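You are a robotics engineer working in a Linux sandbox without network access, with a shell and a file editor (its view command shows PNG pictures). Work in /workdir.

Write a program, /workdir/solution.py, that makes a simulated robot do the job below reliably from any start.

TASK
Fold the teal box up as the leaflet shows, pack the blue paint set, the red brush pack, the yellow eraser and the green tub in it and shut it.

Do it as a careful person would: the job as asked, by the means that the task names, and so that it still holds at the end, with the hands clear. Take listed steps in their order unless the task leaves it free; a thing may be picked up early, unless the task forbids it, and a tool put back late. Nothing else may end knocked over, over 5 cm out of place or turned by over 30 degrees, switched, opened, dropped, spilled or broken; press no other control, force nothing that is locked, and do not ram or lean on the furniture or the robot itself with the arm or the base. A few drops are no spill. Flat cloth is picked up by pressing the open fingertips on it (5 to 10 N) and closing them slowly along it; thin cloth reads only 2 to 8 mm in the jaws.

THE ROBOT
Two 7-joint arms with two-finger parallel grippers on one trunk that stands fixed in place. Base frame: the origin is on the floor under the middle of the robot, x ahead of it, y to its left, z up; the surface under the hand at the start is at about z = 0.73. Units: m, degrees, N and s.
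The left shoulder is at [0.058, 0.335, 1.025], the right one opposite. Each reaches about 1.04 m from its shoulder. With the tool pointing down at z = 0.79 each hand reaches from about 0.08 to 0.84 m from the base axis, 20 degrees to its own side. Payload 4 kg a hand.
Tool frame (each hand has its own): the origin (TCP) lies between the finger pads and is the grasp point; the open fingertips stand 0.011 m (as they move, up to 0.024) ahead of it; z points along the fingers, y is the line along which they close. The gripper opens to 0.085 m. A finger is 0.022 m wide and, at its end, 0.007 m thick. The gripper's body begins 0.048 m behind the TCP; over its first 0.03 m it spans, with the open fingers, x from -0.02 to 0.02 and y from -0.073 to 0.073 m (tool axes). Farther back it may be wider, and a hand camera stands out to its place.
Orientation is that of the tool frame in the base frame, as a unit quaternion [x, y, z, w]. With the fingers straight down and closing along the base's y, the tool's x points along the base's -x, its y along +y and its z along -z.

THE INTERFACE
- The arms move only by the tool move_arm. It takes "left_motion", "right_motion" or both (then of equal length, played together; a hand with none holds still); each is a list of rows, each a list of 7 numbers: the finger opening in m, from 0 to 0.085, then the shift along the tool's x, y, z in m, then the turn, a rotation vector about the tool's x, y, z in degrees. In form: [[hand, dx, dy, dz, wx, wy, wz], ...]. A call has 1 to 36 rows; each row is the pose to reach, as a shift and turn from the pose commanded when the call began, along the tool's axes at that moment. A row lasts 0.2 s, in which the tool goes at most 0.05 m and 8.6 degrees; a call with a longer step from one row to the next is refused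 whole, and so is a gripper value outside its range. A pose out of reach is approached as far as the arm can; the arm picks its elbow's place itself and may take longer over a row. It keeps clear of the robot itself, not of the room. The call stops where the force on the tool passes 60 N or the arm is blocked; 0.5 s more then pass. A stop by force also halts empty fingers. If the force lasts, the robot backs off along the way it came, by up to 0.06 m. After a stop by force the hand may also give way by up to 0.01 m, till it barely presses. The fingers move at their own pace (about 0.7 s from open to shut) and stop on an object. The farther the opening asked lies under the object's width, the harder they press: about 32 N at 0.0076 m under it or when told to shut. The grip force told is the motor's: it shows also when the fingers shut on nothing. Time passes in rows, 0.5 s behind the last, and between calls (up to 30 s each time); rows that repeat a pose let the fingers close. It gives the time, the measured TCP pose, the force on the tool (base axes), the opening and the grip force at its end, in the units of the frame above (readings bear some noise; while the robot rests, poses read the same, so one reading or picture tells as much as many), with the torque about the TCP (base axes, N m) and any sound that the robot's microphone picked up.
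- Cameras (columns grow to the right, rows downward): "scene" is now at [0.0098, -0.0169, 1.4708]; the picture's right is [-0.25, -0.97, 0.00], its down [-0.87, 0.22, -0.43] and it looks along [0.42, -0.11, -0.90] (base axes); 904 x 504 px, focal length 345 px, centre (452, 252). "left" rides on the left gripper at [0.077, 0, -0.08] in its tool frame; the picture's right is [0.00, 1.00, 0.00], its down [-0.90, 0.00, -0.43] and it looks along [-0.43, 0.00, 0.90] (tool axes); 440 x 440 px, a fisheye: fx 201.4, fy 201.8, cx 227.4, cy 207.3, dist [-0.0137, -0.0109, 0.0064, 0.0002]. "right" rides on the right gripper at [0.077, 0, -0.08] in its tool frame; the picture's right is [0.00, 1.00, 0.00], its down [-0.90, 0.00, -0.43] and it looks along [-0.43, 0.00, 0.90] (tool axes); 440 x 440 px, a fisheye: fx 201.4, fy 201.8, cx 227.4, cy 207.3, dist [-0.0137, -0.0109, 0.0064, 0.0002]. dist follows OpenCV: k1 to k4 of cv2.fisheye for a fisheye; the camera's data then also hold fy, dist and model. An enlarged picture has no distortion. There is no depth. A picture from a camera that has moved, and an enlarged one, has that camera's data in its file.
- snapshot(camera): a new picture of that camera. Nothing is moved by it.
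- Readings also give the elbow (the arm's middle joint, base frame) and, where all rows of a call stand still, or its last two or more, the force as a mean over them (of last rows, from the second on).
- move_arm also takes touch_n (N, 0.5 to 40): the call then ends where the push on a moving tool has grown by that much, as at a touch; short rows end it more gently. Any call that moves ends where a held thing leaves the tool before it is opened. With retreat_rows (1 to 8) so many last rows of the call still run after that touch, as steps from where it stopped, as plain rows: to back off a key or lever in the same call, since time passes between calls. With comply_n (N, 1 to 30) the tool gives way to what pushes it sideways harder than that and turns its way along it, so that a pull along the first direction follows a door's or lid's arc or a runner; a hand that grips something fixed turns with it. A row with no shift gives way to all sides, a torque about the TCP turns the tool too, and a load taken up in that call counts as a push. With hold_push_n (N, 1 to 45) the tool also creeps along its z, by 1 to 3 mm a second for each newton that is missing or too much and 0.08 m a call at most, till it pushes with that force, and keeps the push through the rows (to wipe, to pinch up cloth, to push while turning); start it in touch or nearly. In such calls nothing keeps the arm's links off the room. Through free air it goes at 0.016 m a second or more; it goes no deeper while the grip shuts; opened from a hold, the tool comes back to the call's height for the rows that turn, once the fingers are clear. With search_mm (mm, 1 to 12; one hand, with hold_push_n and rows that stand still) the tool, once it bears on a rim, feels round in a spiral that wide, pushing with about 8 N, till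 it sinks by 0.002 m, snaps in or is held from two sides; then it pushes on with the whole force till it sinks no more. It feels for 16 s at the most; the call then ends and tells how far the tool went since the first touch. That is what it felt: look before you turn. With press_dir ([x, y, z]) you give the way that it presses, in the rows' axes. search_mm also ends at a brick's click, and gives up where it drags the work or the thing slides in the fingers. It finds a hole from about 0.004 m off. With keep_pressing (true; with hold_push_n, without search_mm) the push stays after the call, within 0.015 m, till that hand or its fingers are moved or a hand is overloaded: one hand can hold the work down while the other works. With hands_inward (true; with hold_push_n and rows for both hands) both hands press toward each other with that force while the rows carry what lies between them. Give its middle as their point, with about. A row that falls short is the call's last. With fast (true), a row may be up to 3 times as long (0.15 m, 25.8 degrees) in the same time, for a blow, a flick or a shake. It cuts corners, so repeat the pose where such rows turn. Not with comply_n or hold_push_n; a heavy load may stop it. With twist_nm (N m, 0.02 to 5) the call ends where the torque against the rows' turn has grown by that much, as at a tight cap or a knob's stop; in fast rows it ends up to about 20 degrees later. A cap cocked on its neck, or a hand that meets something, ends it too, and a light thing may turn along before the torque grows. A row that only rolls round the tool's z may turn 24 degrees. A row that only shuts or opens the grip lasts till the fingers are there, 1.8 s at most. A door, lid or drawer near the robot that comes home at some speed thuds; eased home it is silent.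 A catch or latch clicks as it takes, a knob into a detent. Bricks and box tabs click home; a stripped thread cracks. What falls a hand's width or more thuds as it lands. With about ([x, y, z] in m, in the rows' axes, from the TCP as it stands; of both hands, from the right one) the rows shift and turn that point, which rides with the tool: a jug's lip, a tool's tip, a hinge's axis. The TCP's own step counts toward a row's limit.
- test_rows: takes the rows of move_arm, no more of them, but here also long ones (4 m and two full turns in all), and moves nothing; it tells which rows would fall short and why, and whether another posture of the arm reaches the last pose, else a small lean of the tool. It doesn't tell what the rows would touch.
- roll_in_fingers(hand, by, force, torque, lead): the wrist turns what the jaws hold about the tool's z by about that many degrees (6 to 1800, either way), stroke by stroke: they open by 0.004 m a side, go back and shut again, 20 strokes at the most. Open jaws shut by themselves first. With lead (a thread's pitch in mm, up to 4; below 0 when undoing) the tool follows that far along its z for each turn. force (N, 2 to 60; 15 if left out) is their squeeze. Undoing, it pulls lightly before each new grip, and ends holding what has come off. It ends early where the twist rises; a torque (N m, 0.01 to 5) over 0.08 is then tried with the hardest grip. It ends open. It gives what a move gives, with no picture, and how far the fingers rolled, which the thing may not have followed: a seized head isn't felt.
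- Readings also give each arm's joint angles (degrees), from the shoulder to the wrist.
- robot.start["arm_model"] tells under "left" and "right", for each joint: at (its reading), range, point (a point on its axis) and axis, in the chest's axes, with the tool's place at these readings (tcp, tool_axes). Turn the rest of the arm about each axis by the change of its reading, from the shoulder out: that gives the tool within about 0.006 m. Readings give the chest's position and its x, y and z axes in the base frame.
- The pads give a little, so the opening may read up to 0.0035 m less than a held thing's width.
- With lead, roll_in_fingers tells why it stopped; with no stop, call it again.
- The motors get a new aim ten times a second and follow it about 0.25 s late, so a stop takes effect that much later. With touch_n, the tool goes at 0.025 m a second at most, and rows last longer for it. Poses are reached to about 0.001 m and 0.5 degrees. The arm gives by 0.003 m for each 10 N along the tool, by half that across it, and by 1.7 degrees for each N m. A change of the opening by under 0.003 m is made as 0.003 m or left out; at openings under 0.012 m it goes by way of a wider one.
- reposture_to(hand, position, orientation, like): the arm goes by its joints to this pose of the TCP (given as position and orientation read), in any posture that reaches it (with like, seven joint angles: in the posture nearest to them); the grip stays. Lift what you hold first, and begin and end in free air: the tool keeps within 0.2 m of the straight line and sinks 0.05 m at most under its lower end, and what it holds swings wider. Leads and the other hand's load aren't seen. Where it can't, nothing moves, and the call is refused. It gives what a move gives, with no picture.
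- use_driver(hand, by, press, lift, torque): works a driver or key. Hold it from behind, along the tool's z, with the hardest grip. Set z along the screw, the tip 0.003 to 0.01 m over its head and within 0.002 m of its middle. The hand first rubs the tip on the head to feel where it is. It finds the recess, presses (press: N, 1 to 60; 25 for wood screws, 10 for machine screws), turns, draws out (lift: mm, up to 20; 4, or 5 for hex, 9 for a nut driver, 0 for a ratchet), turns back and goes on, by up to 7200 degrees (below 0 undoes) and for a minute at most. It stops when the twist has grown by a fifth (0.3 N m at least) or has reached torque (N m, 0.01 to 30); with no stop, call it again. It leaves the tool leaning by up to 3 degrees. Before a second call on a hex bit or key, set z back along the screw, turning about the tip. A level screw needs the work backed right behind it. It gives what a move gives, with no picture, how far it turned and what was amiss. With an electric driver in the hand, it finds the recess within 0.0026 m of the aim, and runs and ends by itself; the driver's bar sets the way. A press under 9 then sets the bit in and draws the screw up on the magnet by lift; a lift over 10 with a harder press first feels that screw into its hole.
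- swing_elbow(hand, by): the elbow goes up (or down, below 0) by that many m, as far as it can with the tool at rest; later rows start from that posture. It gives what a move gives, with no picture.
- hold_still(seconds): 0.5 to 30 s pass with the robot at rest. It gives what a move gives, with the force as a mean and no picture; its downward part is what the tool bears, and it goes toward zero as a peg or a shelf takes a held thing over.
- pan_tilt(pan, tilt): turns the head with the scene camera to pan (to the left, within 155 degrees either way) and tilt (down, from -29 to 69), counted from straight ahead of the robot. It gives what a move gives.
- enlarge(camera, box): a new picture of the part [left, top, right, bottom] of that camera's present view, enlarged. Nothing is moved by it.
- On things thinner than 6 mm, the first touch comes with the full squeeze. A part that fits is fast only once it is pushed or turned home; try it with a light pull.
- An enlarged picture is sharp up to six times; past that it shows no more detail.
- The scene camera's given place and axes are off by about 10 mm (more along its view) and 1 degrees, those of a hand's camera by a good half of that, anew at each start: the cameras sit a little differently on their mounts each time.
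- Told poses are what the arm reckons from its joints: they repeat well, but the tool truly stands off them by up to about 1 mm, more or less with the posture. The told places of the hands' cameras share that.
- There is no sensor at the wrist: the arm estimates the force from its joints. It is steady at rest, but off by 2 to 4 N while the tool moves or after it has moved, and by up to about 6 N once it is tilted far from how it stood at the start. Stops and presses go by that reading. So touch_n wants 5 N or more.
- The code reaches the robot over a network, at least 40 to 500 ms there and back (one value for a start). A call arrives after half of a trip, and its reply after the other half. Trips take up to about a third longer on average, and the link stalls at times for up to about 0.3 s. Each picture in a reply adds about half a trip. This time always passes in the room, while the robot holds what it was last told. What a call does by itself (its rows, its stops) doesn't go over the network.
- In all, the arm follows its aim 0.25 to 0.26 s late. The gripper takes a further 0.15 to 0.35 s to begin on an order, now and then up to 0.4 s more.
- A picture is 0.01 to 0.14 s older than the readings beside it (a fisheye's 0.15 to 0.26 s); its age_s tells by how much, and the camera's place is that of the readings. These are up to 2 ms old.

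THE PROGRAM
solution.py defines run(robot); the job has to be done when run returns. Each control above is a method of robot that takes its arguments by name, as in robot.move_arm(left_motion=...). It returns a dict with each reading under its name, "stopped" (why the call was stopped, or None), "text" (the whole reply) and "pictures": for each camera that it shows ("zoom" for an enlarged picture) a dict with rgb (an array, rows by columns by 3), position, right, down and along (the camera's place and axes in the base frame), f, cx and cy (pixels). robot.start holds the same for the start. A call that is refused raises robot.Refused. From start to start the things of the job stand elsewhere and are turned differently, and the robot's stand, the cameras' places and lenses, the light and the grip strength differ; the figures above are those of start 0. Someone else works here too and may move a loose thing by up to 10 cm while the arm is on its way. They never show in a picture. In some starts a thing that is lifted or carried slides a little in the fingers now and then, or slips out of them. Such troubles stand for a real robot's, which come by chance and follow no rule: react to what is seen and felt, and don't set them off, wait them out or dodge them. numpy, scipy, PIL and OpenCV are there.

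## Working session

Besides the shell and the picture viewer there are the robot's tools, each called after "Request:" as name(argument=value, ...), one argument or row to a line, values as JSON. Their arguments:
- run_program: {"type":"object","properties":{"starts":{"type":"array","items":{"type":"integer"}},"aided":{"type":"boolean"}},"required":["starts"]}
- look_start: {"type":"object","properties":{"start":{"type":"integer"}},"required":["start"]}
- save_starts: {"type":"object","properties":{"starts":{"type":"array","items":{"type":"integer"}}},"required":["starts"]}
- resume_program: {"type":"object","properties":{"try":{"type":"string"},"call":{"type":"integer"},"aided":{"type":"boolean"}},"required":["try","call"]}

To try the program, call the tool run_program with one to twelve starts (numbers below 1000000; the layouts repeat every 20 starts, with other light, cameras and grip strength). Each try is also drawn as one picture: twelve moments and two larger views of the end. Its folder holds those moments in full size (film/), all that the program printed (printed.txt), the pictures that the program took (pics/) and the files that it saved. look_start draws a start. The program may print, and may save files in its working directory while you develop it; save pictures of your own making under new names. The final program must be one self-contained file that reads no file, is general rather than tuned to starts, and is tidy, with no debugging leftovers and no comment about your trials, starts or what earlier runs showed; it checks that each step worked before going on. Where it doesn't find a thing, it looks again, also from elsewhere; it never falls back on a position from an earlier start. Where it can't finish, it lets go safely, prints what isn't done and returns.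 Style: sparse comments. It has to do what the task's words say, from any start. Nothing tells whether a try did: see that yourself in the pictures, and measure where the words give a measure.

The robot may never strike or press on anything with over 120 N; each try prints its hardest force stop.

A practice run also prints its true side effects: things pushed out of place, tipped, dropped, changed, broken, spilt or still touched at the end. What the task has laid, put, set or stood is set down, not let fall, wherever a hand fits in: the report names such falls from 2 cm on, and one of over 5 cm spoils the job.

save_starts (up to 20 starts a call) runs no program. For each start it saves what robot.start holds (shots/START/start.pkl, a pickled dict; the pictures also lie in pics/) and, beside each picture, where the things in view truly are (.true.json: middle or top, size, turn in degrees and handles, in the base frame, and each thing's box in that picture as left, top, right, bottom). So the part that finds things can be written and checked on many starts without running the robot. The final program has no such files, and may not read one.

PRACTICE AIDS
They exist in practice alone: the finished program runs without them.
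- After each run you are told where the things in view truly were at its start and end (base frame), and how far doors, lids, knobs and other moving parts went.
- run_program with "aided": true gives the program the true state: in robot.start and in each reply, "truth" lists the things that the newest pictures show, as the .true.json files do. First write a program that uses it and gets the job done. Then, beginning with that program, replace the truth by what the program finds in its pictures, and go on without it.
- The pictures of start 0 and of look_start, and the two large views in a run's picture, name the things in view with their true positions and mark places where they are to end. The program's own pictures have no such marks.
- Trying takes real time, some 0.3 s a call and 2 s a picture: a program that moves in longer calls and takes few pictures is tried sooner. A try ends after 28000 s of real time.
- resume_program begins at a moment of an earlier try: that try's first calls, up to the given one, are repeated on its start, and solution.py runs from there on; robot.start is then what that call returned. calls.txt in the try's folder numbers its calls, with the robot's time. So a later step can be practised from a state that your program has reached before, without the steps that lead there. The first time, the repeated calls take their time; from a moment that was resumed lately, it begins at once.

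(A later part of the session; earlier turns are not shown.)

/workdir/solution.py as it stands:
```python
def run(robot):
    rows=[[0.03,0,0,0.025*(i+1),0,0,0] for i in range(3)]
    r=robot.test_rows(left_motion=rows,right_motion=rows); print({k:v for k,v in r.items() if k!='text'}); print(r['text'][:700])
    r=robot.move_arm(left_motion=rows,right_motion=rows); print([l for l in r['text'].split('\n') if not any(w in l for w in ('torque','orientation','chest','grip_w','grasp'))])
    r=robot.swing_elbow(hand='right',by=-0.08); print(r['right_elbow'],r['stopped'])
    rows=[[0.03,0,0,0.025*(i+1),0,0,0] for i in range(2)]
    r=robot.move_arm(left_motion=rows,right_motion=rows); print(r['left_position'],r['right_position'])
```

```bash
cd /workdir; cat src/z_dev.py src/mk.py dev/dry.py
```

```text
import pickle, sys, traceback, time
SHORT = {'right side': 'S-', 'left side': 'S+', 'right front ear': 'EF-', 'left front ear': 'EF+', 'right back ear': 'EB-', 'left back ear': 'EB+',
         'front wall': 'F', 'wall top': 'T', 'inner wall': 'I', 'back wall': 'B', 'lid': 'L', 'lid flap': 'P', 'right lid wing': 'W-', 'left lid wing': 'W+'}
CENTRES = np.array([[0.525, -0.21], [0.472, -0.249], [0.481, -0.108], [0.49, -0.135], [0.392, -0.167], [0.39, -0.053], [0.444, -0.288], [0.497, -0.15], [0.465, -0.171], [0.501, -0.201],
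                    [0.537, -0.136], [0.552, -0.187], [0.511, -0.265], [0.443, -0.16], [0.559, -0.168], [0.504, -0.079], [0.35, -0.144], [0.498, -0.18], [0.564, -0.194], [0.52, -0.163]])


def note(*a):
    with open('log.txt', 'a') as f: print(*a, file=f)


class Watch:
    """Logs every call; keeps the truth of aided runs."""
    def __init__(s, robot):
        s.r, s.seen, s.things, s.n, s.job, s.shown, s.cpu = robot, {}, {}, globals().get('FIRST', 0), None, {}, time.process_time()
        s.absorb(robot.start); s.first = s.box(); s.idx = []

    def absorb(s, r):
        for t in r.get('truth') or []: s.things[t['name']] = t

    def box(s):
        t = s.things.get('teal box')
        return t and Frame([*t['centre'][:2], 0.73], wrap(t['yaw'] + 180))

    def layout(s): return int(np.argmin(np.linalg.norm(CENTRES - s.first.o[:2], axis=1)))

    def line(s, k, r, kw):
        fr = [f for f in traceback.extract_stack()[:-2] if f.name not in ('go', 'move', 'both', 'wait', 'run', '<module>', 'zoom', 'reposture', 'call', 'play', 'find_box', 'look', 'look2', 'view', 'hand_view', '<lambda>') and f.filename == run.__code__.co_filename]
        out = '%3d %s:%d' % (s.n, fr[-1].name if fr else '', fr[-1].lineno if fr else 0)
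        B = s.job and s.job.box or s.box()
        if 'clock' in r and B:
            out += ' t%.0f' % r['clock']
            for h in HANDS:
                F = np.array(r[h + '_wrist_force']) @ B.R
                if h + '_motion' not in kw and (np.linalg.norm(F - s.shown.get(h, 0)) < 4): continue
                s.shown[h] = F
                R = Rot.from_quat(r[h + '_orientation']).as_matrix(); w = r[h + '_grip_width']
                tip = B.local(r[h + '_position'] + R[:, 2] * tip_ahead(w)); e = B.local(r[h + '_position']) - B.local(s.job.g.cmd[h].p)
                out += ' %s(%.0f,%.0f,%.1f)' % (h[0].upper(), *tip) + (' e(%.0f,%.0f,%.0f)' % tuple(e) if np.abs(e).max() > 1.5 else '') + (' F(%.0f,%.0f,%.0f)' % tuple(F) if np.abs(F).max() > 4.5 else '') + ' w%.1f' % (w * 1000)
        else: out += ' ' + k[:4]
        T = s.box()
        if T and B and r.get('truth'):
            d = B.local(T.o); a = wrap(T.yaw - B.yaw); tl = s.things['teal box']['tilt']
            now = np.r_[d[:2], a, tl]
            if np.abs(now - s.shown.get('box', 0)).max() > 1.4: s.shown['box'] = now; out += ' box(%.0f,%.0f y%.0f t%.0f)' % tuple(now)
            for t in r['truth']:
                n = SHORT.get(t['name'][9:])
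                if n and 'now' in t and abs(t['now'] - s.shown.get(n, 0)) > 1.5:
                    s.shown[n] = t['now']; out += ' %s%.0f' % (n + ' ' * (len(n) > 1), t['now'])
        if r.get('stopped'): out += ' STOP ' + re.sub(r'stopped in |\(| hand\)|the ', '', str(r['stopped']))[:44]
        for key in r:
            if (key.startswith('hardest') or 'sound' in key or 'heard' in key) and s.seen.get(key) != r[key]:
                s.seen[key] = r[key]; out += ' !! %s %s' % (key[:14], r[key])
        note(out, *[l[:150] for l in r['text'].split('\n') if 'clock' in r and l.split(':')[0] not in r and not l.startswith('stopped') and 'times; it has' not in l and l.strip()])

    def __getattr__(s, k):
        f = getattr(s.r, k)
        if not callable(f) or k == 'Refused': return f
        def call(**kw):
            r = f(**kw); s.n += 1; s.absorb(r); s.line(k, r, kw)
            for name, p in (r.get('pictures') or {}).items():
                s.idx.append(dict(n=s.n, name=name, kw=kw, cam={a: b for a, b in p.items() if a != 'rgb'}, things=dict(s.things), fresh=[t['name'] for t in r.get('truth') or []],
                                  last={a: b for a, b in s.job.g.last.items() if a.startswith(HANDS)}, where=[x.name for x in traceback.extract_stack()[-6:-1]]))
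            return r
        return call


def run(robot):
    robot = Watch(robot); job = robot.job = Job(robot)
    spy(job, robot)
    first = globals().get('STAGE', 0)
    if first:
        job.g.wait(0.5); restore(job)
    try:
        for i, step in list(enumerate(STEPS))[first:globals().get('LAST', 99)]:
            note('== stage %d %s (after call %d)' % (i, step.__name__, robot.n))
            pickle.dump(keep(job), open('stage%d.pkl' % i, 'wb'))
            step(job)
    except Failed as e:
        note('FAILED', e); print('FAILED', e)
    except Exception:
        note(traceback.format_exc()); print(traceback.format_exc()[-400:])
    pickle.dump(robot.idx, open('index.pkl', 'wb'))


def keep(job):
    plain = lambda v: ('Frame', v.o.tolist(), v.yaw) if isinstance(v, Frame) else v
    return dict(n=job.robot.n, box=plain(job.box), fold=job.fold, cmd={h: (q.p.tolist(), q.R.tolist(), q.w) for h, q in job.g.cmd.items()}, things=job.robot.things,
                error={c: e.tolist() for c, e in job.eyes.error.items()}, table=job.table and {k: v.astype(np.float32) if isinstance(v, np.ndarray) else v for k, v in vars(job.table).items() if k != 'blank'} if job.fold['side-'] < 10 else None)


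def restore(job):
    import base64
    k = pickle.loads(base64.b64decode(KEPT))
    job.box, job.fold = k['box'] and Frame(*k['box'][1:]), k['fold']
    job.g.cmd = {h: Pose(p, np.array(R), w) for h, (p, R, w) in k['cmd'].items()}
    job.robot.things = {**k['things'], **job.robot.things}
    job.eyes.error = {c: np.array(e) for c, e in k['error'].items()}; job.eyes.scene = job.eyes.view('scene')
    if k['table']: job.table = Table.__new__(Table); vars(job.table).update(k['table'])


TRUE = {'side-': 'right side', 'side+': 'left side', 'front ear-': 'right front ear', 'front ear+': 'left front ear', 'back ear-': 'right back ear',
        'back ear+': 'left back ear', 'front': 'front wall', 'top': 'wall top', 'inner': 'inner wall', 'back': 'back wall', 'lid': 'lid',
        'flap': 'lid flap', 'wing-': 'right lid wing', 'wing+': 'left lid wing'}


def spy(job, robot):
    look, good, held = job.look, job.eyes.find_good, job.eyes.find_held
    def look2(*names):
        t = time.process_time(); r = look(*names); T = robot.box(); out = ''
        if T:
            d = job.box.local(T.o); a = wrap(T.yaw - job.box.yaw)
            if np.abs(d[:2]).max() > 2.4 or abs(a) > 1.6: out += ' ERR(%.0f,%.0f y%.0f)' % (*d[:2], a)
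        for n in names: out += ' %s %.0f/%.0f' % (SHORT[TRUE[n]], job.fold[n], robot.things.get('teal box ' + TRUE[n], {}).get('now', -99))
        if out or not r: note('    saw%s%s' % (out, '' if r else ' MOVED to %.3f %.3f %.0f' % (*job.box.o[:2], job.box.yaw)))
        return r
    def tell(g, at, what):
        t = robot.things.get(g.name)
        note('    %s %s' % (what, g.name), at and '%s z%.0f' % (job.box.local(at.o)[:2].round(), job.box.local(at.o)[2]),
             'err %s y%.0f foot%.0f' % (((at.o[:2] - t['centre'][:2]) * 1000).round(), wrap(at.yaw - t['yaw'] + 90 * ('eraser' in g.name), 180), t['foot_top_z'][0] * 1000 - 730) if t and at else '')
    def good2(g, view, z):
        s = good(g, view, z); tell(g, s and s.at, 'good m%.1f%s' % (s.misfit, ' FELL' * (s.size != g.size)) if s else 'good'); return s
    def held2(g, view, h):
        at = held(g, view, h); tell(g, at, 'held' + ' (unseen)' * (at is h.at)); return at
    job.look, job.eyes.find_good, job.eyes.find_held = look2, good2, held2
"""mk.py [truth|eyes|final] [run stage [last]] -> solution.py"""
import sys, glob, pickle, base64, py_compile
mode = sys.argv[1]; rd = lambda n: open('/workdir/src/' + n + '.py').read()
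parts = {'truth': ['a_core', 't_truth', 'd_job', 'z_dev'], 'eyes': ['a_core', 'b_model', 'c_view', 'c_eyes', 'd_job', 'z_dev'], 'final': ['a_core', 'b_model', 'c_view', 'c_eyes', 'd_job', 'e_run']}[mode]
s = ''.join(map(rd, parts))
if len(sys.argv) > 2:
    if sys.argv[2] != '-':
        d = glob.glob('/workdir/runs/%s_*' % sys.argv[2])[0]; b = open('%s/stage%s.pkl' % (d, sys.argv[3]), 'rb').read(); n = pickle.loads(b)['n']
        s += '\nSTAGE, FIRST, KEPT = %s, %d, %r\n' % (sys.argv[3], n, base64.b64encode(b).decode()); print('resume', d.split('/')[-1], 'call', n)
    if len(sys.argv) > 4: s += 'LAST = %s\n' % sys.argv[4]
open('/workdir/solution.py', 'w').write(s); py_compile.compile('/workdir/solution.py', doraise=True); print(len(s.split('\n')), 'lines')
"""python3 dev/dry.py starts...: kinematic dry run of solution.py with stubbed eyes"""
import sys, os, json, glob, runpy, traceback, numpy as np
sys.path.insert(0, '/workdir/dev'); from fake import Fake
os.makedirs('/workdir/tmp/dry', exist_ok=True); os.chdir('/workdir/tmp/dry')
for n in map(int, sys.argv[1:]):
    open('log.txt', 'w'); G = runpy.run_path('/workdir/solution.py'); G = G['run'].__globals__; f = Fake(n); T = {t['name']: t for t in f.start['truth']}
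    E, J, Frame = G['Eyes'], G['Job'], G['Frame']; placed = set()
    def stack(): return [x.name for x in traceback.extract_stack()]
    def find_box(s, box, fold, names):
        st = stack()
        for k in names:
            fold[k] = {'flap': 80 if 'fold_lid' in st or 'shut' in st else 5, 'back': 0 if fold['lid'] < 5 and fold['back'] < 5 else 40, 'lid': 22 if fold['lid'] < 5 else 15,
                       'front': 90 if 'front_stands' in st else 40, 'inner': 26}.get(k, 88)
        if 'shut' in st and s.robot.n > getattr(s, 'n0', 1e9) + 8: fold.update(back=90, lid=90)
        if 'shut' in st and not hasattr(s, 'n0'): s.n0 = s.robot.n
        return box
    def find_good(s, g, view, z):
        st = stack()
        if g.name in placed: b = s.robot.job.box; return G['Seen'](Frame(b.world([*g.place, 2.6]), b.yaw + g.heading), g.size, 0)
        return G['Seen'](Frame([*T[g.name]['centre'][:2], 0.742], T[g.name]['yaw'] + 90 * ('eraser' in g.name)), g.size, 0)
    def find_held(s, g, view, held): placed.add(g.name); return held.at
    E.calibrate = lambda s, box, views: box; E.find_box, E.find_good, E.find_held = find_box, find_good, find_held
    J.holding = lambda s: True; pinch = J.pinch; J.pinch = lambda s, q: pinch(s, q) or True
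    lag = G['Rig'].lag; G['Rig'].lag = lambda s, h: np.array([0, 0, 8.]) if stack()[-3] == 'hold' else lag(s, h)
    G['run'](f); print('dry', n, '%d calls, %.0f s' % (f.n, f.t))
```

```bash
cd /workdir; for s in 1; do cut -c1-150 runs/046_start$s/log.txt | grep -v ' snap$\| enla$' | sed -n 14,140p; done
```

```text
 20 survey:733 t57 R(12,-61,195.5) w0.0
 22 survey:735 t63 R(72,-161,285.9) w0.0
 23 survey:733 t66 L(-97,45,195.2) w0.0
 25 survey:733 t69 L(-92,74,195.9) w0.0
 27 survey:735 t75 L(-334,359,285.8) w0.0
== stage 1 place_blank (after call 28)
 30 place_blank:776 t84 L(-127,-1,102.7) w29.9 R(127,0,102.7) w29.9
 32 carry:755 t86 L(-127,-0,28.7) w29.9 R(127,0,28.5) w29.9
 33 carry:757 t87 L(-127,0,3.7) w29.9 R(127,0,4.0) w29.9
 34 carry:758 t89 L(-116,-0,8.2) e(-6,-0,-4) F(-9,1,-3) w31.7 R(116,-1,12.4) e(6,-1,0) F(8,2,-1) w31.7
 35 carry:759 t94 L(-138,-37,12.1) w29.9 R(34,98,11.1) w29.9 box(-32,21 y25 t0)
 36 carry:760 t96 L(-153,-49,28.0) w29.9 R(49,108,28.0) w29.9 box(-26,27 y24 t0)
 37 carry:761 t98 L(-152,-48,102.8) w29.9 R(49,109,102.4) w29.9
 38 place_blank:767 enla box(19,-18 y-14 t0)
    saw MOVED to 0.469 -0.214 -14
 40 place_blank:776 t100 L(-127,1,102.5) w29.9 R(128,-1,102.7) w29.9 box(-0,1 y0 t0)
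 42 carry:755 t102 L(-127,0,27.8) w29.9 R(127,-0,27.4) w29.9
 43 carry:757 t104 L(-126,-0,4.1) w29.9 R(127,-0,4.0) w29.7
 44 carry:758 t106 L(-117,-0,9.2) e(-7,-0,-3) F(-8,1,-1) w31.7 R(115,0,13.0) e(5,0,1) F(8,1,-2) w31.7
 45 carry:759 t110 L(-130,-14,12.1) w29.9 R(84,41,12.4) w29.9 box(-18,13 y12 t0)
 46 carry:760 t113 L(-147,-18,28.0) w29.9 R(100,45,28.6) w29.9 box(-11,15 y11 t0)
 47 carry:761 t114 L(-147,-17,103.6) w29.9 R(101,45,104.3) w29.9
 48 place_blank:767 enla box(12,-1 y-3 t0)
    saw MOVED to 0.462 -0.197 -3
 49 place_blank:776 t116 L(-128,-0,102.7) w29.9 R(128,0,103.9) w29.9 box(0,1 y-0 t0)
 51 carry:755 t117 L(-127,-0,27.7) w29.9 R(128,1,28.2) w29.9
 52 carry:757 t119 L(-127,-1,3.8) w29.9 R(126,-1,4.0) w29.7
 53 carry:758 t121 L(-116,1,9.6) e(-6,0,-3) F(-8,1,-2) w31.7 R(115,-1,13.6) e(5,-1,1) F(8,1,0) w31.7
 54 carry:759 t125 L(-129,-4,10.4) e(-7,-0,-2) F(-9,0,-3) w31.7 R(103,5,13.4) e(5,-1,1) F(10,2,1) w31.7 box(-13,2 y3 t1)
 55 carry:760 t128 L(-139,-5,28.8) w29.9 R(116,6,28.5) w29.9
 56 carry:761 t129 L(-140,-5,103.5) w29.9 R(115,6,103.1) w29.9
 57 place_blank:767 enla box(-0,1 y0 t0)
== stage 2 fold_sides (after call 57)
 58 bend_side:809 t131 L(-127,36,103.5) w29.9
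 59 hold:695 t132 R(18,-55,81.8) w49.9
 61 hold:698 t134 R(17,-55,13.6) w49.9
 62 hold:701 t136 R(19,-55,5.9) e(1,0,7) F(-2,1,16) w51.7
 63 hold:703 t137 R(19,-55,5.8) e(2,1,13) F(-4,0,31) w54.3
 65 crack:799 t139 L(-128,35,28.9) w29.9
 66 crack:801 t141 L(-116,34,3.8) e(-5,-1,1) F(-7,2,3) w31.7
 67 crack:802 t146 L(-84,35,37.7) w29.9 R(23,-55,5.7) e(4,0,13) F(-1,1,27) w53.9 box(6,1 y-1 t0) S- 8
 68 crack:803 t149
 69 crack:804 t151 L(-128,36,27.1) w29.9
 70 bend_side:819 t154 L(-111,34,4.3) w29.9
 71 bend_side:820 t157 L(-91,33,36.7) e(-5,-2,2) F(-8,2,2) w31.7 S- 50
 72 bend_side:822 t160 L(-33,33,32.2) e(0,-2,5) w30.4 S- 134
 73 bend_side:828 t161 L(-32,33,31.4) e(0,-2,7) F(-4,1,6) w30.4 S- 136 EF- -3 EB- -3
 74 bend_side:829 t172 EF- -6 EB- -6
 75 bend_side:830 t174 L(-86,34,84.2) w29.9 S- 82 EB- -1 EF- -1
 76 park:687 t175 L(-85,34,86.1) e(-90,-136,-24) w29.9 R(19,-55,54.7) e(19,108,-57) w49.9 STOP row 3 right: held thing left tool; commanded
 77 park:687 t177 L(-0,170,109.4) w29.9 R(0,-170,110.6) w49.9
    saw S- 81/82
 79 bend_side:809 t180 R(126,-34,102.3) w29.9 box(-0,2 y0 t0)
 80 hold:695 t182 L(-18,55,81.7) w49.9
 82 hold:698 t183 L(-17,55,14.0) w49.9
 83 hold:701 t185 L(-18,55,6.5) e(0,-0,8) F(-2,4,11) w51.3
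 84 hold:703 t186 L(-17,55,5.9) e(1,-1,18) F(-5,8,27) w53.9
 86 crack:799 t188 R(127,-35,28.1) w29.9
 87 crack:801 t190 R(116,-36,3.9) e(5,-1,1) F(8,1,2) w31.7
 88 crack:802 t195 R(93,-39,42.9) e(8,-4,5) F(11,-4,7) w32.3 box(-3,-0 y-2 t0) S+ 51
 89 crack:803 t198
 90 crack:804 t200 R(126,-35,27.0) w29.9 S+ 26
 91 bend_side:819 t202 R(113,-35,5.1) w30.4 S+ 17
 92 bend_side:820 t205 R(91,-35,36.5) e(5,0,2) F(5,1,1) w31.2 S+ 56
 93 bend_side:822 t208 R(38,-34,31.5) e(4,1,5) F(2,1,8) w30.4 S+ 135
 94 bend_side:828 t209 R(37,-34,28.1) e(7,1,8) F(6,3,13) w31.7 S+ 140 EB+ -10 EF+ -10
 95 bend_side:829 t220 S+ 144 EB+ -22 EF+ -22
 96 bend_side:830 t222 R(88,-35,83.5) w29.9 S+ 86 EB+ -9 EF+ -9
 97 park:687 t224 L(-20,56,58.4) e(-20,-107,-53) w49.9 R(89,-35,86.0) e(93,135,-24) w29.9 STOP row 3 left: held thing left tool; commanded 
 98 park:687 t227 L(0,171,109.7) w49.9 R(-0,-171,110.2) w29.9
    saw S+ 85/86
== stage 3 fold_ears (after call 99)
100 hold:695 t229 R(-0,-50,83.8) e(-0,0,2) w49.9 box(-0,1 y-0 t0)
102 hold:698 t231 R(-1,-49,14.5) w49.9
103 hold:701 t232 R(1,-50,7.1) e(1,-0,8) F(-2,0,16) w51.7
104 hold:703 t233 R(1,-50,7.1) e(1,0,7) F(-2,0,16) w51.7
106 bend_ear:846 t236 L(-119,110,13.8) w0.0
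107 bend_ear:847 t239 L(-51,58,13.8) w0.0 EF- 149 S- 79
108 bend_ear:848 t247
109 bend_ear:849 t249 L(-56,113,84.0) w0.0 EF- 87 S- 77
110 bend_ear:850 t251 L(-0,169,110.5) w0.0
    saw EF- 87/87
112 bend_ear:846 t254 L(119,109,13.9) w0.0
113 bend_ear:847 t257 L(54,62,17.3) e(3,4,3) F(3,5,4) w0.0 R(-1,-54,6.9) e(-0,-4,7) F(-4,-6,16) w51.9 box(-13,-6 y8 t0) EF+ -6 S+ 137
114 bend_ear:848 t264
115 bend_ear:849 t267 L(56,112,84.8) w0.0 R(-0,-51,7.2) e(-0,-1,7) F(-3,-2,16) w51.7 box(-15,-3 y10 t0) S+ 128 EF+ 0
116 bend_ear:850 t268 L(-0,170,110.4) w0.0 S+ 126
    saw EF+ 88/0 MOVED to 0.440 -0.200 6
119 park:687 t271 L(41,169,109.9) e(41,-1,-0) w0.0 R(6,-48,53.3) e(5,113,-59) w49.9 box(0,1 y1 t0) S+ 86 STOP row 3 right: held thing left tool; comma
120 park:687 t274 L(-0,170,109.6) w0.0 R(-1,-169,109.3) w49.9
121 hold:695 t275 L(1,28,82.5) w49.5
123 hold:698 t277 L(1,27,14.2) w49.5
124 hold:701 t279 L(1,27,7.1) e(1,-1,8) F(-2,5,10) w50.8
125 hold:703 t280 L(1,27,7.0) e(1,-1,10) F(-3,5,13) w51.3
127 bend_ear:846 t283 R(-119,-110,13.9) w0.0
128 bend_ear:847 t287 R(-54,-56,14.2) w0.0 EB- 149
129 bend_ear:848 t294
130 bend_ear:849 t297 R(-55,-113,84.8) w0.0 EB- 88
131 bend_ear:850 t298 R(1,-170,111.1) w0.0
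    saw EB- 88/88
133 bend_ear:846 t301 R(120,-111,14.7) w0.0
134 bend_ear:847 t304 R(55,-56,14.3) w0.0 EB+ 154 S+ 80
135 bend_ear:848 t312
136 bend_ear:849 t314 R(55,-113,84.7) w0.0 EB+ 90
137 bend_ear:850 t316 R(0,-171,110.5) w0.0
    saw EB+ 92/90
139 park:687 t317 L(-1,29,50.7) e(-1,-132,-61) w49.5 R(0,-170,110.3) w0.0 STOP row 3 left: held thing left tool; commanded 
140 park:687 t320 L(1,171,110.5) w49.5 R(-0,-170,110.3) w0.0
142 straighten_sides:861 t323 L(-92,30,40.9) w29.7 R(91,30,41.0) w29.9
143 straighten_sides:862 t326 L(-91,30,83.0) w29.7 R(91,30,83.5) w29.9 S- 82 S+ 86
144 park:687 t329 L(-1,170,109.4) w29.7 R(-1,-170,109.3) w29.9
    saw S- 82/82 S+ 86/86
== stage 4 fold_front (after call 145)
146 hold:695 t331 R(1,-26,83.9) w49.9
148 hold:698 t333 R(0,-26,15.3) w49.9
149 hold:701 t334 R(1,-26,8.3) e(1,-0,7) F(-2,1,18) w51.7
150 hold:703 t336 R(1,-26,8.0) e(1,0,13) F(-3,-1,32) w53.9
152 raise_front:875 t339 L(-0,189,94.1) w29.7
153 crack:799 t340 L(1,189,27.9) w29.7
154 crack:801 t343 L(-0,178,4.0) e(-0,5,1) F(-0,11,5) w31.7
155 crack:802 t347 L(0,149,46.9) e(0,4,7) F(-3,11,13) w31.9 I62 T5
156 crack:803 t351 L(0,145,41.3) w30.4 I56 T10 F2
157 crack:804 t352 L(-0,189,28.2) w29.9 I29 T1 F1
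158 raise_front:878 t355 L(-0,174,4.7) w29.9 I21 T-2
159 raise_front:879 t358 L(-1,117,78.0) w29.9 I28
160 raise_front:880 t362 L(-1,44,91.7) w29.9
161 raise_front:881 t365 L(-1,161,123.9) w29.9
```

```bash
cd /workdir; for s in 16; do cut -c1-170 runs/046_start$s/log.txt | grep -v ' snap$\| enla$' | sed -n 18,60p; done; cut -c1-150 runs/046_start10/log.txt | grep -v ' snap$\| enla$' | sed -n 18,75p | cut -c1-130 | grep -n 'carry\|saw\|crack\|shove'; cat dev/fake.py | head -70
```

```text
 27 survey:735 t70 L(229,318,286.5) w0.0
== stage 1 place_blank (after call 28)
 30 place_blank:776 t79 L(-127,69,102.9) w30.0 R(127,70,102.5) w30.0
 32 carry:755 t80 L(-127,70,86.8) e(0,-0,60) w30.0 R(127,70,77.3) e(-0,-0,50) w30.0
 33 carry:757 t81 L(-127,69,87.0) e(-1,-1,85) w30.0 R(127,69,68.9) e(1,-1,67) w30.0
 34 carry:758 t83 L(-110,69,95.5) e(-0,-1,84) w30.0 R(110,69,78.0) e(1,-1,67) w30.0
 35 carry:759 t91 L(-14,27,95.7) e(-1,-0,85) w30.0 R(192,-53,78.5) e(0,-1,67) w30.0
 36 carry:759 t93 L(-2,21,95.8) e(-0,-1,85) w30.0 R(200,-68,78.3) e(0,-1,67) w30.0
 37 carry:760 t95 L(-18,28,112.4) e(-1,-1,85) w30.0 R(217,-74,94.9) e(1,-1,68) w30.0
 38 carry:761 t96 L(-18,29,187.4) e(-1,-0,85) w30.0 R(216,-74,170.0) e(1,-1,68) w30.0
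 39 place_blank:767 enla box(-100,51 y24 t0)
    saw MOVED to 0.350 -0.145 24
 41 place_blank:776 t100 L(-128,70,187.2) e(-1,-0,85) w30.0 R(128,70,169.5) e(0,-0,67) w30.0 box(-0,1 y0 t0)
FAILED finding the box
4: 32 carry:755 t92 L(-127,1,26.5) w30.0 R(127,0,28.1) w30.0
5: 33 carry:757 t94 L(-126,-0,3.5) e(0,-0,2) w30.0 R(126,0,2.3) w30.0
6: 34 carry:758 t96 L(-119,-1,9.5) e(-9,-1,-2) F(-8,1,-1) w31.2 R(113,-1,10.9) e(3,-1,-0) F(9,1,-2) w31.2 box(-3,-1 y-0 t1)
7: 35 carry:759 t104 L(-161,-12,11.3) w30.0 R(24,-130,10.3) w30.0 box(-46,-41 y-19 t0)
8: 36 carry:759 t105 L(-165,-14,11.3) w30.0 R(12,-144,9.7) w30.0
9: 37 carry:760 t107 L(-179,-4,27.4) w30.0 R(27,-155,26.3) w30.0 box(-40,-44 y-19 t0)
10: 38 carry:761 t109 L(-179,-5,102.6) w30.0 R(27,-155,101.1) w30.0
12:    saw MOVED to 0.519 -0.194 5
14: 43 carry:755 t113 L(-127,-1,28.0) w30.0 R(127,0,26.9) w30.0
15: 44 carry:757 t114 L(-127,0,2.6) w30.0 R(127,-0,3.8) w29.6
16: 45 carry:758 t116 L(-123,0,4.0) e(-13,0,-8) F(-13,-0,-10) w31.5 R(110,-0,12.2) w30.0 box(-6,-1 y-0 t0)
17: 46 carry:759 t121 L(-128,-11,12.2) w30.0 R(82,-76,12.5) w30.0 box(4,-1 y-1 t0)
18: 47 carry:760 t123 L(-145,-6,29.3) w30.0 R(98,-82,28.4) w30.0 box(10,-3 y-1 t0)
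19: 48 carry:761 t124 L(-145,-7,103.7) w30.0 R(98,-82,103.0) F(0,-1,-5) w30.0
21:    saw MOVED to 0.530 -0.197 4
23: 53 carry:755 t128 L(-128,0,28.7) w30.0 R(127,-0,29.0) w30.0
24: 54 carry:757 t130 L(-126,-0,4.7) e(0,-0,2) F(1,1,6) w30.0 R(127,0,3.7) w30.0
25: 55 carry:758 t132 L(-118,-1,9.5) e(-7,-2,-3) F(-8,-0,-0) w31.2 R(115,-1,12.6) e(4,-1,0) F(10,1,-4) w31.2
26: 56 carry:759 t136 L(-146,-10,9.1) e(-7,0,-3) F(-6,2,-0) w31.2 R(77,-74,12.7) e(4,-3,1) F(10,-2,-2) w31.2 box(-34,-42 y-16 t1)
27: 57 carry:760 t139 L(-156,-5,28.2) w30.0 R(89,-76,27.8) w30.0 box(-33,-40 y-16 t0)
28: 58 carry:761 t140 L(-155,-5,103.5) w30.0 R(89,-76,103.0) w30.0
36: 67 crack:799 t150 L(-128,35,28.3) w30.0
37: 68 crack:801 t152 L(-117,35,3.3) e(-5,-0,1) F(-9,3,5) w31.2
38: 69 crack:802 t157 L(-84,35,37.9) w30.0 R(23,-55,6.0) e(4,1,14) F(-1,-1,25) w52.1 box(7,1 y-2 t0) S- 3
39: 70 crack:803 t160
40: 71 crack:804 t162 L(-127,35,27.8) w30.0
48:    saw S- 5/5
54: 87 crack:799 t196 L(-127,35,27.0) w30.0
55: 88 crack:801 t198 L(-116,35,4.8) e(-4,-1,2) F(-7,3,7) w30.8
56: 89 crack:802 t202 L(-89,35,37.5) e(-4,-1,-1) F(-7,1,0) w30.8 R(22,-54,6.2) e(4,1,16) F(-1,-1,28) w52.1 box(6,1 y-1 t0) S- 54
57: 90 crack:803 t206
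58: 91 crack:804 t207 L(-127,35,27.6) w30.0 S- 28
"""Kinematic dry run: python3 dev/fake.py [start] [xc yc]"""
import sys, json, glob, pickle, runpy, os, copy, traceback, numpy as np
from scipy.spatial.transform import Rotation as Rot
from scipy.spatial import cKDTree
sys.path.insert(0, '/workdir/dev'); from arm import Arm
NAMES = 'right side,left side,right front ear,left front ear,right back ear,left back ear,front wall,wall top,inner wall,back wall,lid,lid flap,right lid wing,left lid wing'.split(',')
def box(x, y, z, n=5):
    g = np.stack(np.meshgrid(*[np.linspace(a, b, max(2, int(abs(b - a) / 9) + 1)) for a, b in (x, y, z)]), -1).reshape(-1, 3); return g
def cloud(w):
    w = w * 500; t = 24 - 13 * (w / 42.5) ** 2
    P = [box((-19, 19), (-40, 40), (-100, -48)), box((-52, -29), (-17, 17), (-118, -82)), box((64, 97), (-14, 14), (-112, -81)), box((35, 78), (-45, 45), (-162, -134))]
    a = np.linspace(0, 6.28, 20)
    P += [np.c_[39 * np.cos(a), 39 * np.sin(a), 0 * a + z] for z in range(-350, -95, 12)]
    for s in (-1, 1):
        P += [box((-11, 11), (s * w, s * (w + 12)), (t - 37, t))]
        for k in np.linspace(0, 1, 6):
            P += [box((-17, 17), (s * ((w + 25) * (1 - k) + (61 + w / 5) * k),) * 2, ((t - 49) * (1 - k) + (-62 - w / 2) * k,) * 2)]
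    return np.vstack(P) / 1000
class Fake:
    class Refused(Exception): pass
    def __init__(s, n, at=None):
        s.start = pickle.load(open(f'/workdir/shots/{n}/start.pkl', 'rb'))
        T = json.load(open(glob.glob(f'/workdir/shots/{n}/pics/*scene*.true.json')[0]))['things']
        T = [t for t in T if 'now' not in t] + [{'name': 'teal box ' + k, 'now': 70.0} for k in NAMES]
        if at:
            b = [t for t in T if t['name'] == 'teal box'][0]; b['centre'][:2] = at[:2]; b['yaw'] = -180 + (at[2] if len(at) > 2 else 0)
        s.start['truth'] = T; s.st = dict(s.start); s.t = 0; s.n = 0; s.seen = set()
        s.arm = {h: Arm(s.start, h) for h in ('left', 'right')}
        s.q = {h: np.array(s.start[h + '_joint angles']) for h in s.arm}
        s.P = {h: (np.array(s.start[h + '_position']), Rot.from_quat(s.start[h + '_orientation']).as_matrix(), 0.085) for h in s.arm}
    def warn(s, kind, msg):
        where = '>'.join('%s:%d' % (f.name, f.lineno) for f in traceback.extract_stack() if 'solution' in f.filename and f.name not in ('go', 'jump', 'call', 'run', 'move', 'both'))
        if (kind, where) not in s.seen: s.seen.add((kind, where)); print('call', s.n, kind, msg, where)
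    def check(s, hs):
        for h in hs:
            p, R, w = s.P[h]; s.q[h], e = s.arm[h].ik(p, R, s.q[h])
            d = np.linalg.norm(p - 0.3095 * R[:, 2] - [0.06, 0.33 if h == 'left' else -0.33, 1.025])
            if not 0.25 < d < 0.707: s.warn('wrist ' + h, '%.3f' % d)
            if e > 0.002: s.warn('reach ' + h, '%.3f q%s' % (e, np.round(s.q[h]).tolist()))
        C = {h: cloud(s.P[h][2]) @ s.P[h][1].T + s.P[h][0] for h in s.P}
        d = cKDTree(C['left']).query(C['right'])[0].min()
        if d < 0.015: s.warn('hands', '%.0f mm' % (d * 1000))
    def reply(s):
        s.n += 1; r = dict(s.st); r.update(clock=s.t, stopped=None, text='', pictures={})
        for h, (p, R, w) in s.P.items():
            r[h + '_position'] = p.tolist(); r[h + '_orientation'] = Rot.from_matrix(R).as_quat().tolist(); r[h + '_grip_width'] = w; r[h + '_joint angles'] = s.q[h].tolist()
        return r
    def move_arm(s, left_motion=None, right_motion=None, **kw):
        M = {h: np.array(m) for h, m in (('left', left_motion), ('right', right_motion)) if m is not None}; P0 = dict(s.P)
        n = len(next(iter(M.values()))); assert 1 <= n <= 36 and all(len(m) == n for m in M.values())
        for i in range(n):
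            for h, m in M.items():
                p, R, _ = P0[h]; p2, R2 = p + R @ m[i, 1:4], R @ Rot.from_rotvec(m[i, 4:], degrees=True).as_matrix()
                rv = Rot.from_matrix(s.P[h][1].T @ R2).as_rotvec(degrees=True)
                assert np.linalg.norm(p2 - s.P[h][0]) < 0.0501 and (np.linalg.norm(rv) < 8.6 or np.linalg.norm(rv[:2]) < 1e-3 and abs(rv[2]) < 24) and 0 <= m[i, 0] <= 0.085
                s.P[h] = (p2, R2, m[i, 0])
            if i % 2 == (n - 1) % 2: s.check(M)
        s.t += n * 0.2 + 0.8; r = s.reply()
        fn = [f.name for f in traceback.extract_stack()]
        if 'touch_n' in kw and 'survey' in fn:
            p, R, w = s.P['right']; s.P['right'] = (p + [0, 0, 0.0326], R, w); r = s.reply(); r['stopped'] = 'touch at row 5'
        if 'place_blank' in fn and len(M) == 2:
            a, b = s.P['left'][0], s.P['right'][0]
            if max(a[2], b[2]) < 0.77:
                t = [t for t in s.start['truth'] if t['name'] == 'teal box'][0]; t['centre'][:2] = ((a + b) / 2)[:2].tolist(); t['yaw'] = np.degrees(np.arctan2(*(b - a)[1::-1])) - 180
        return r
    def reposture_to(s, hand, position, orientation, like=None):
        s.P[hand] = (np.array(position), Rot.from_quat(orientation).as_matrix(), s.P[hand][2])
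        if like is not None: s.q[hand] = np.array(like)
        s.check([hand]); s.t += 4; return s.reply()
```

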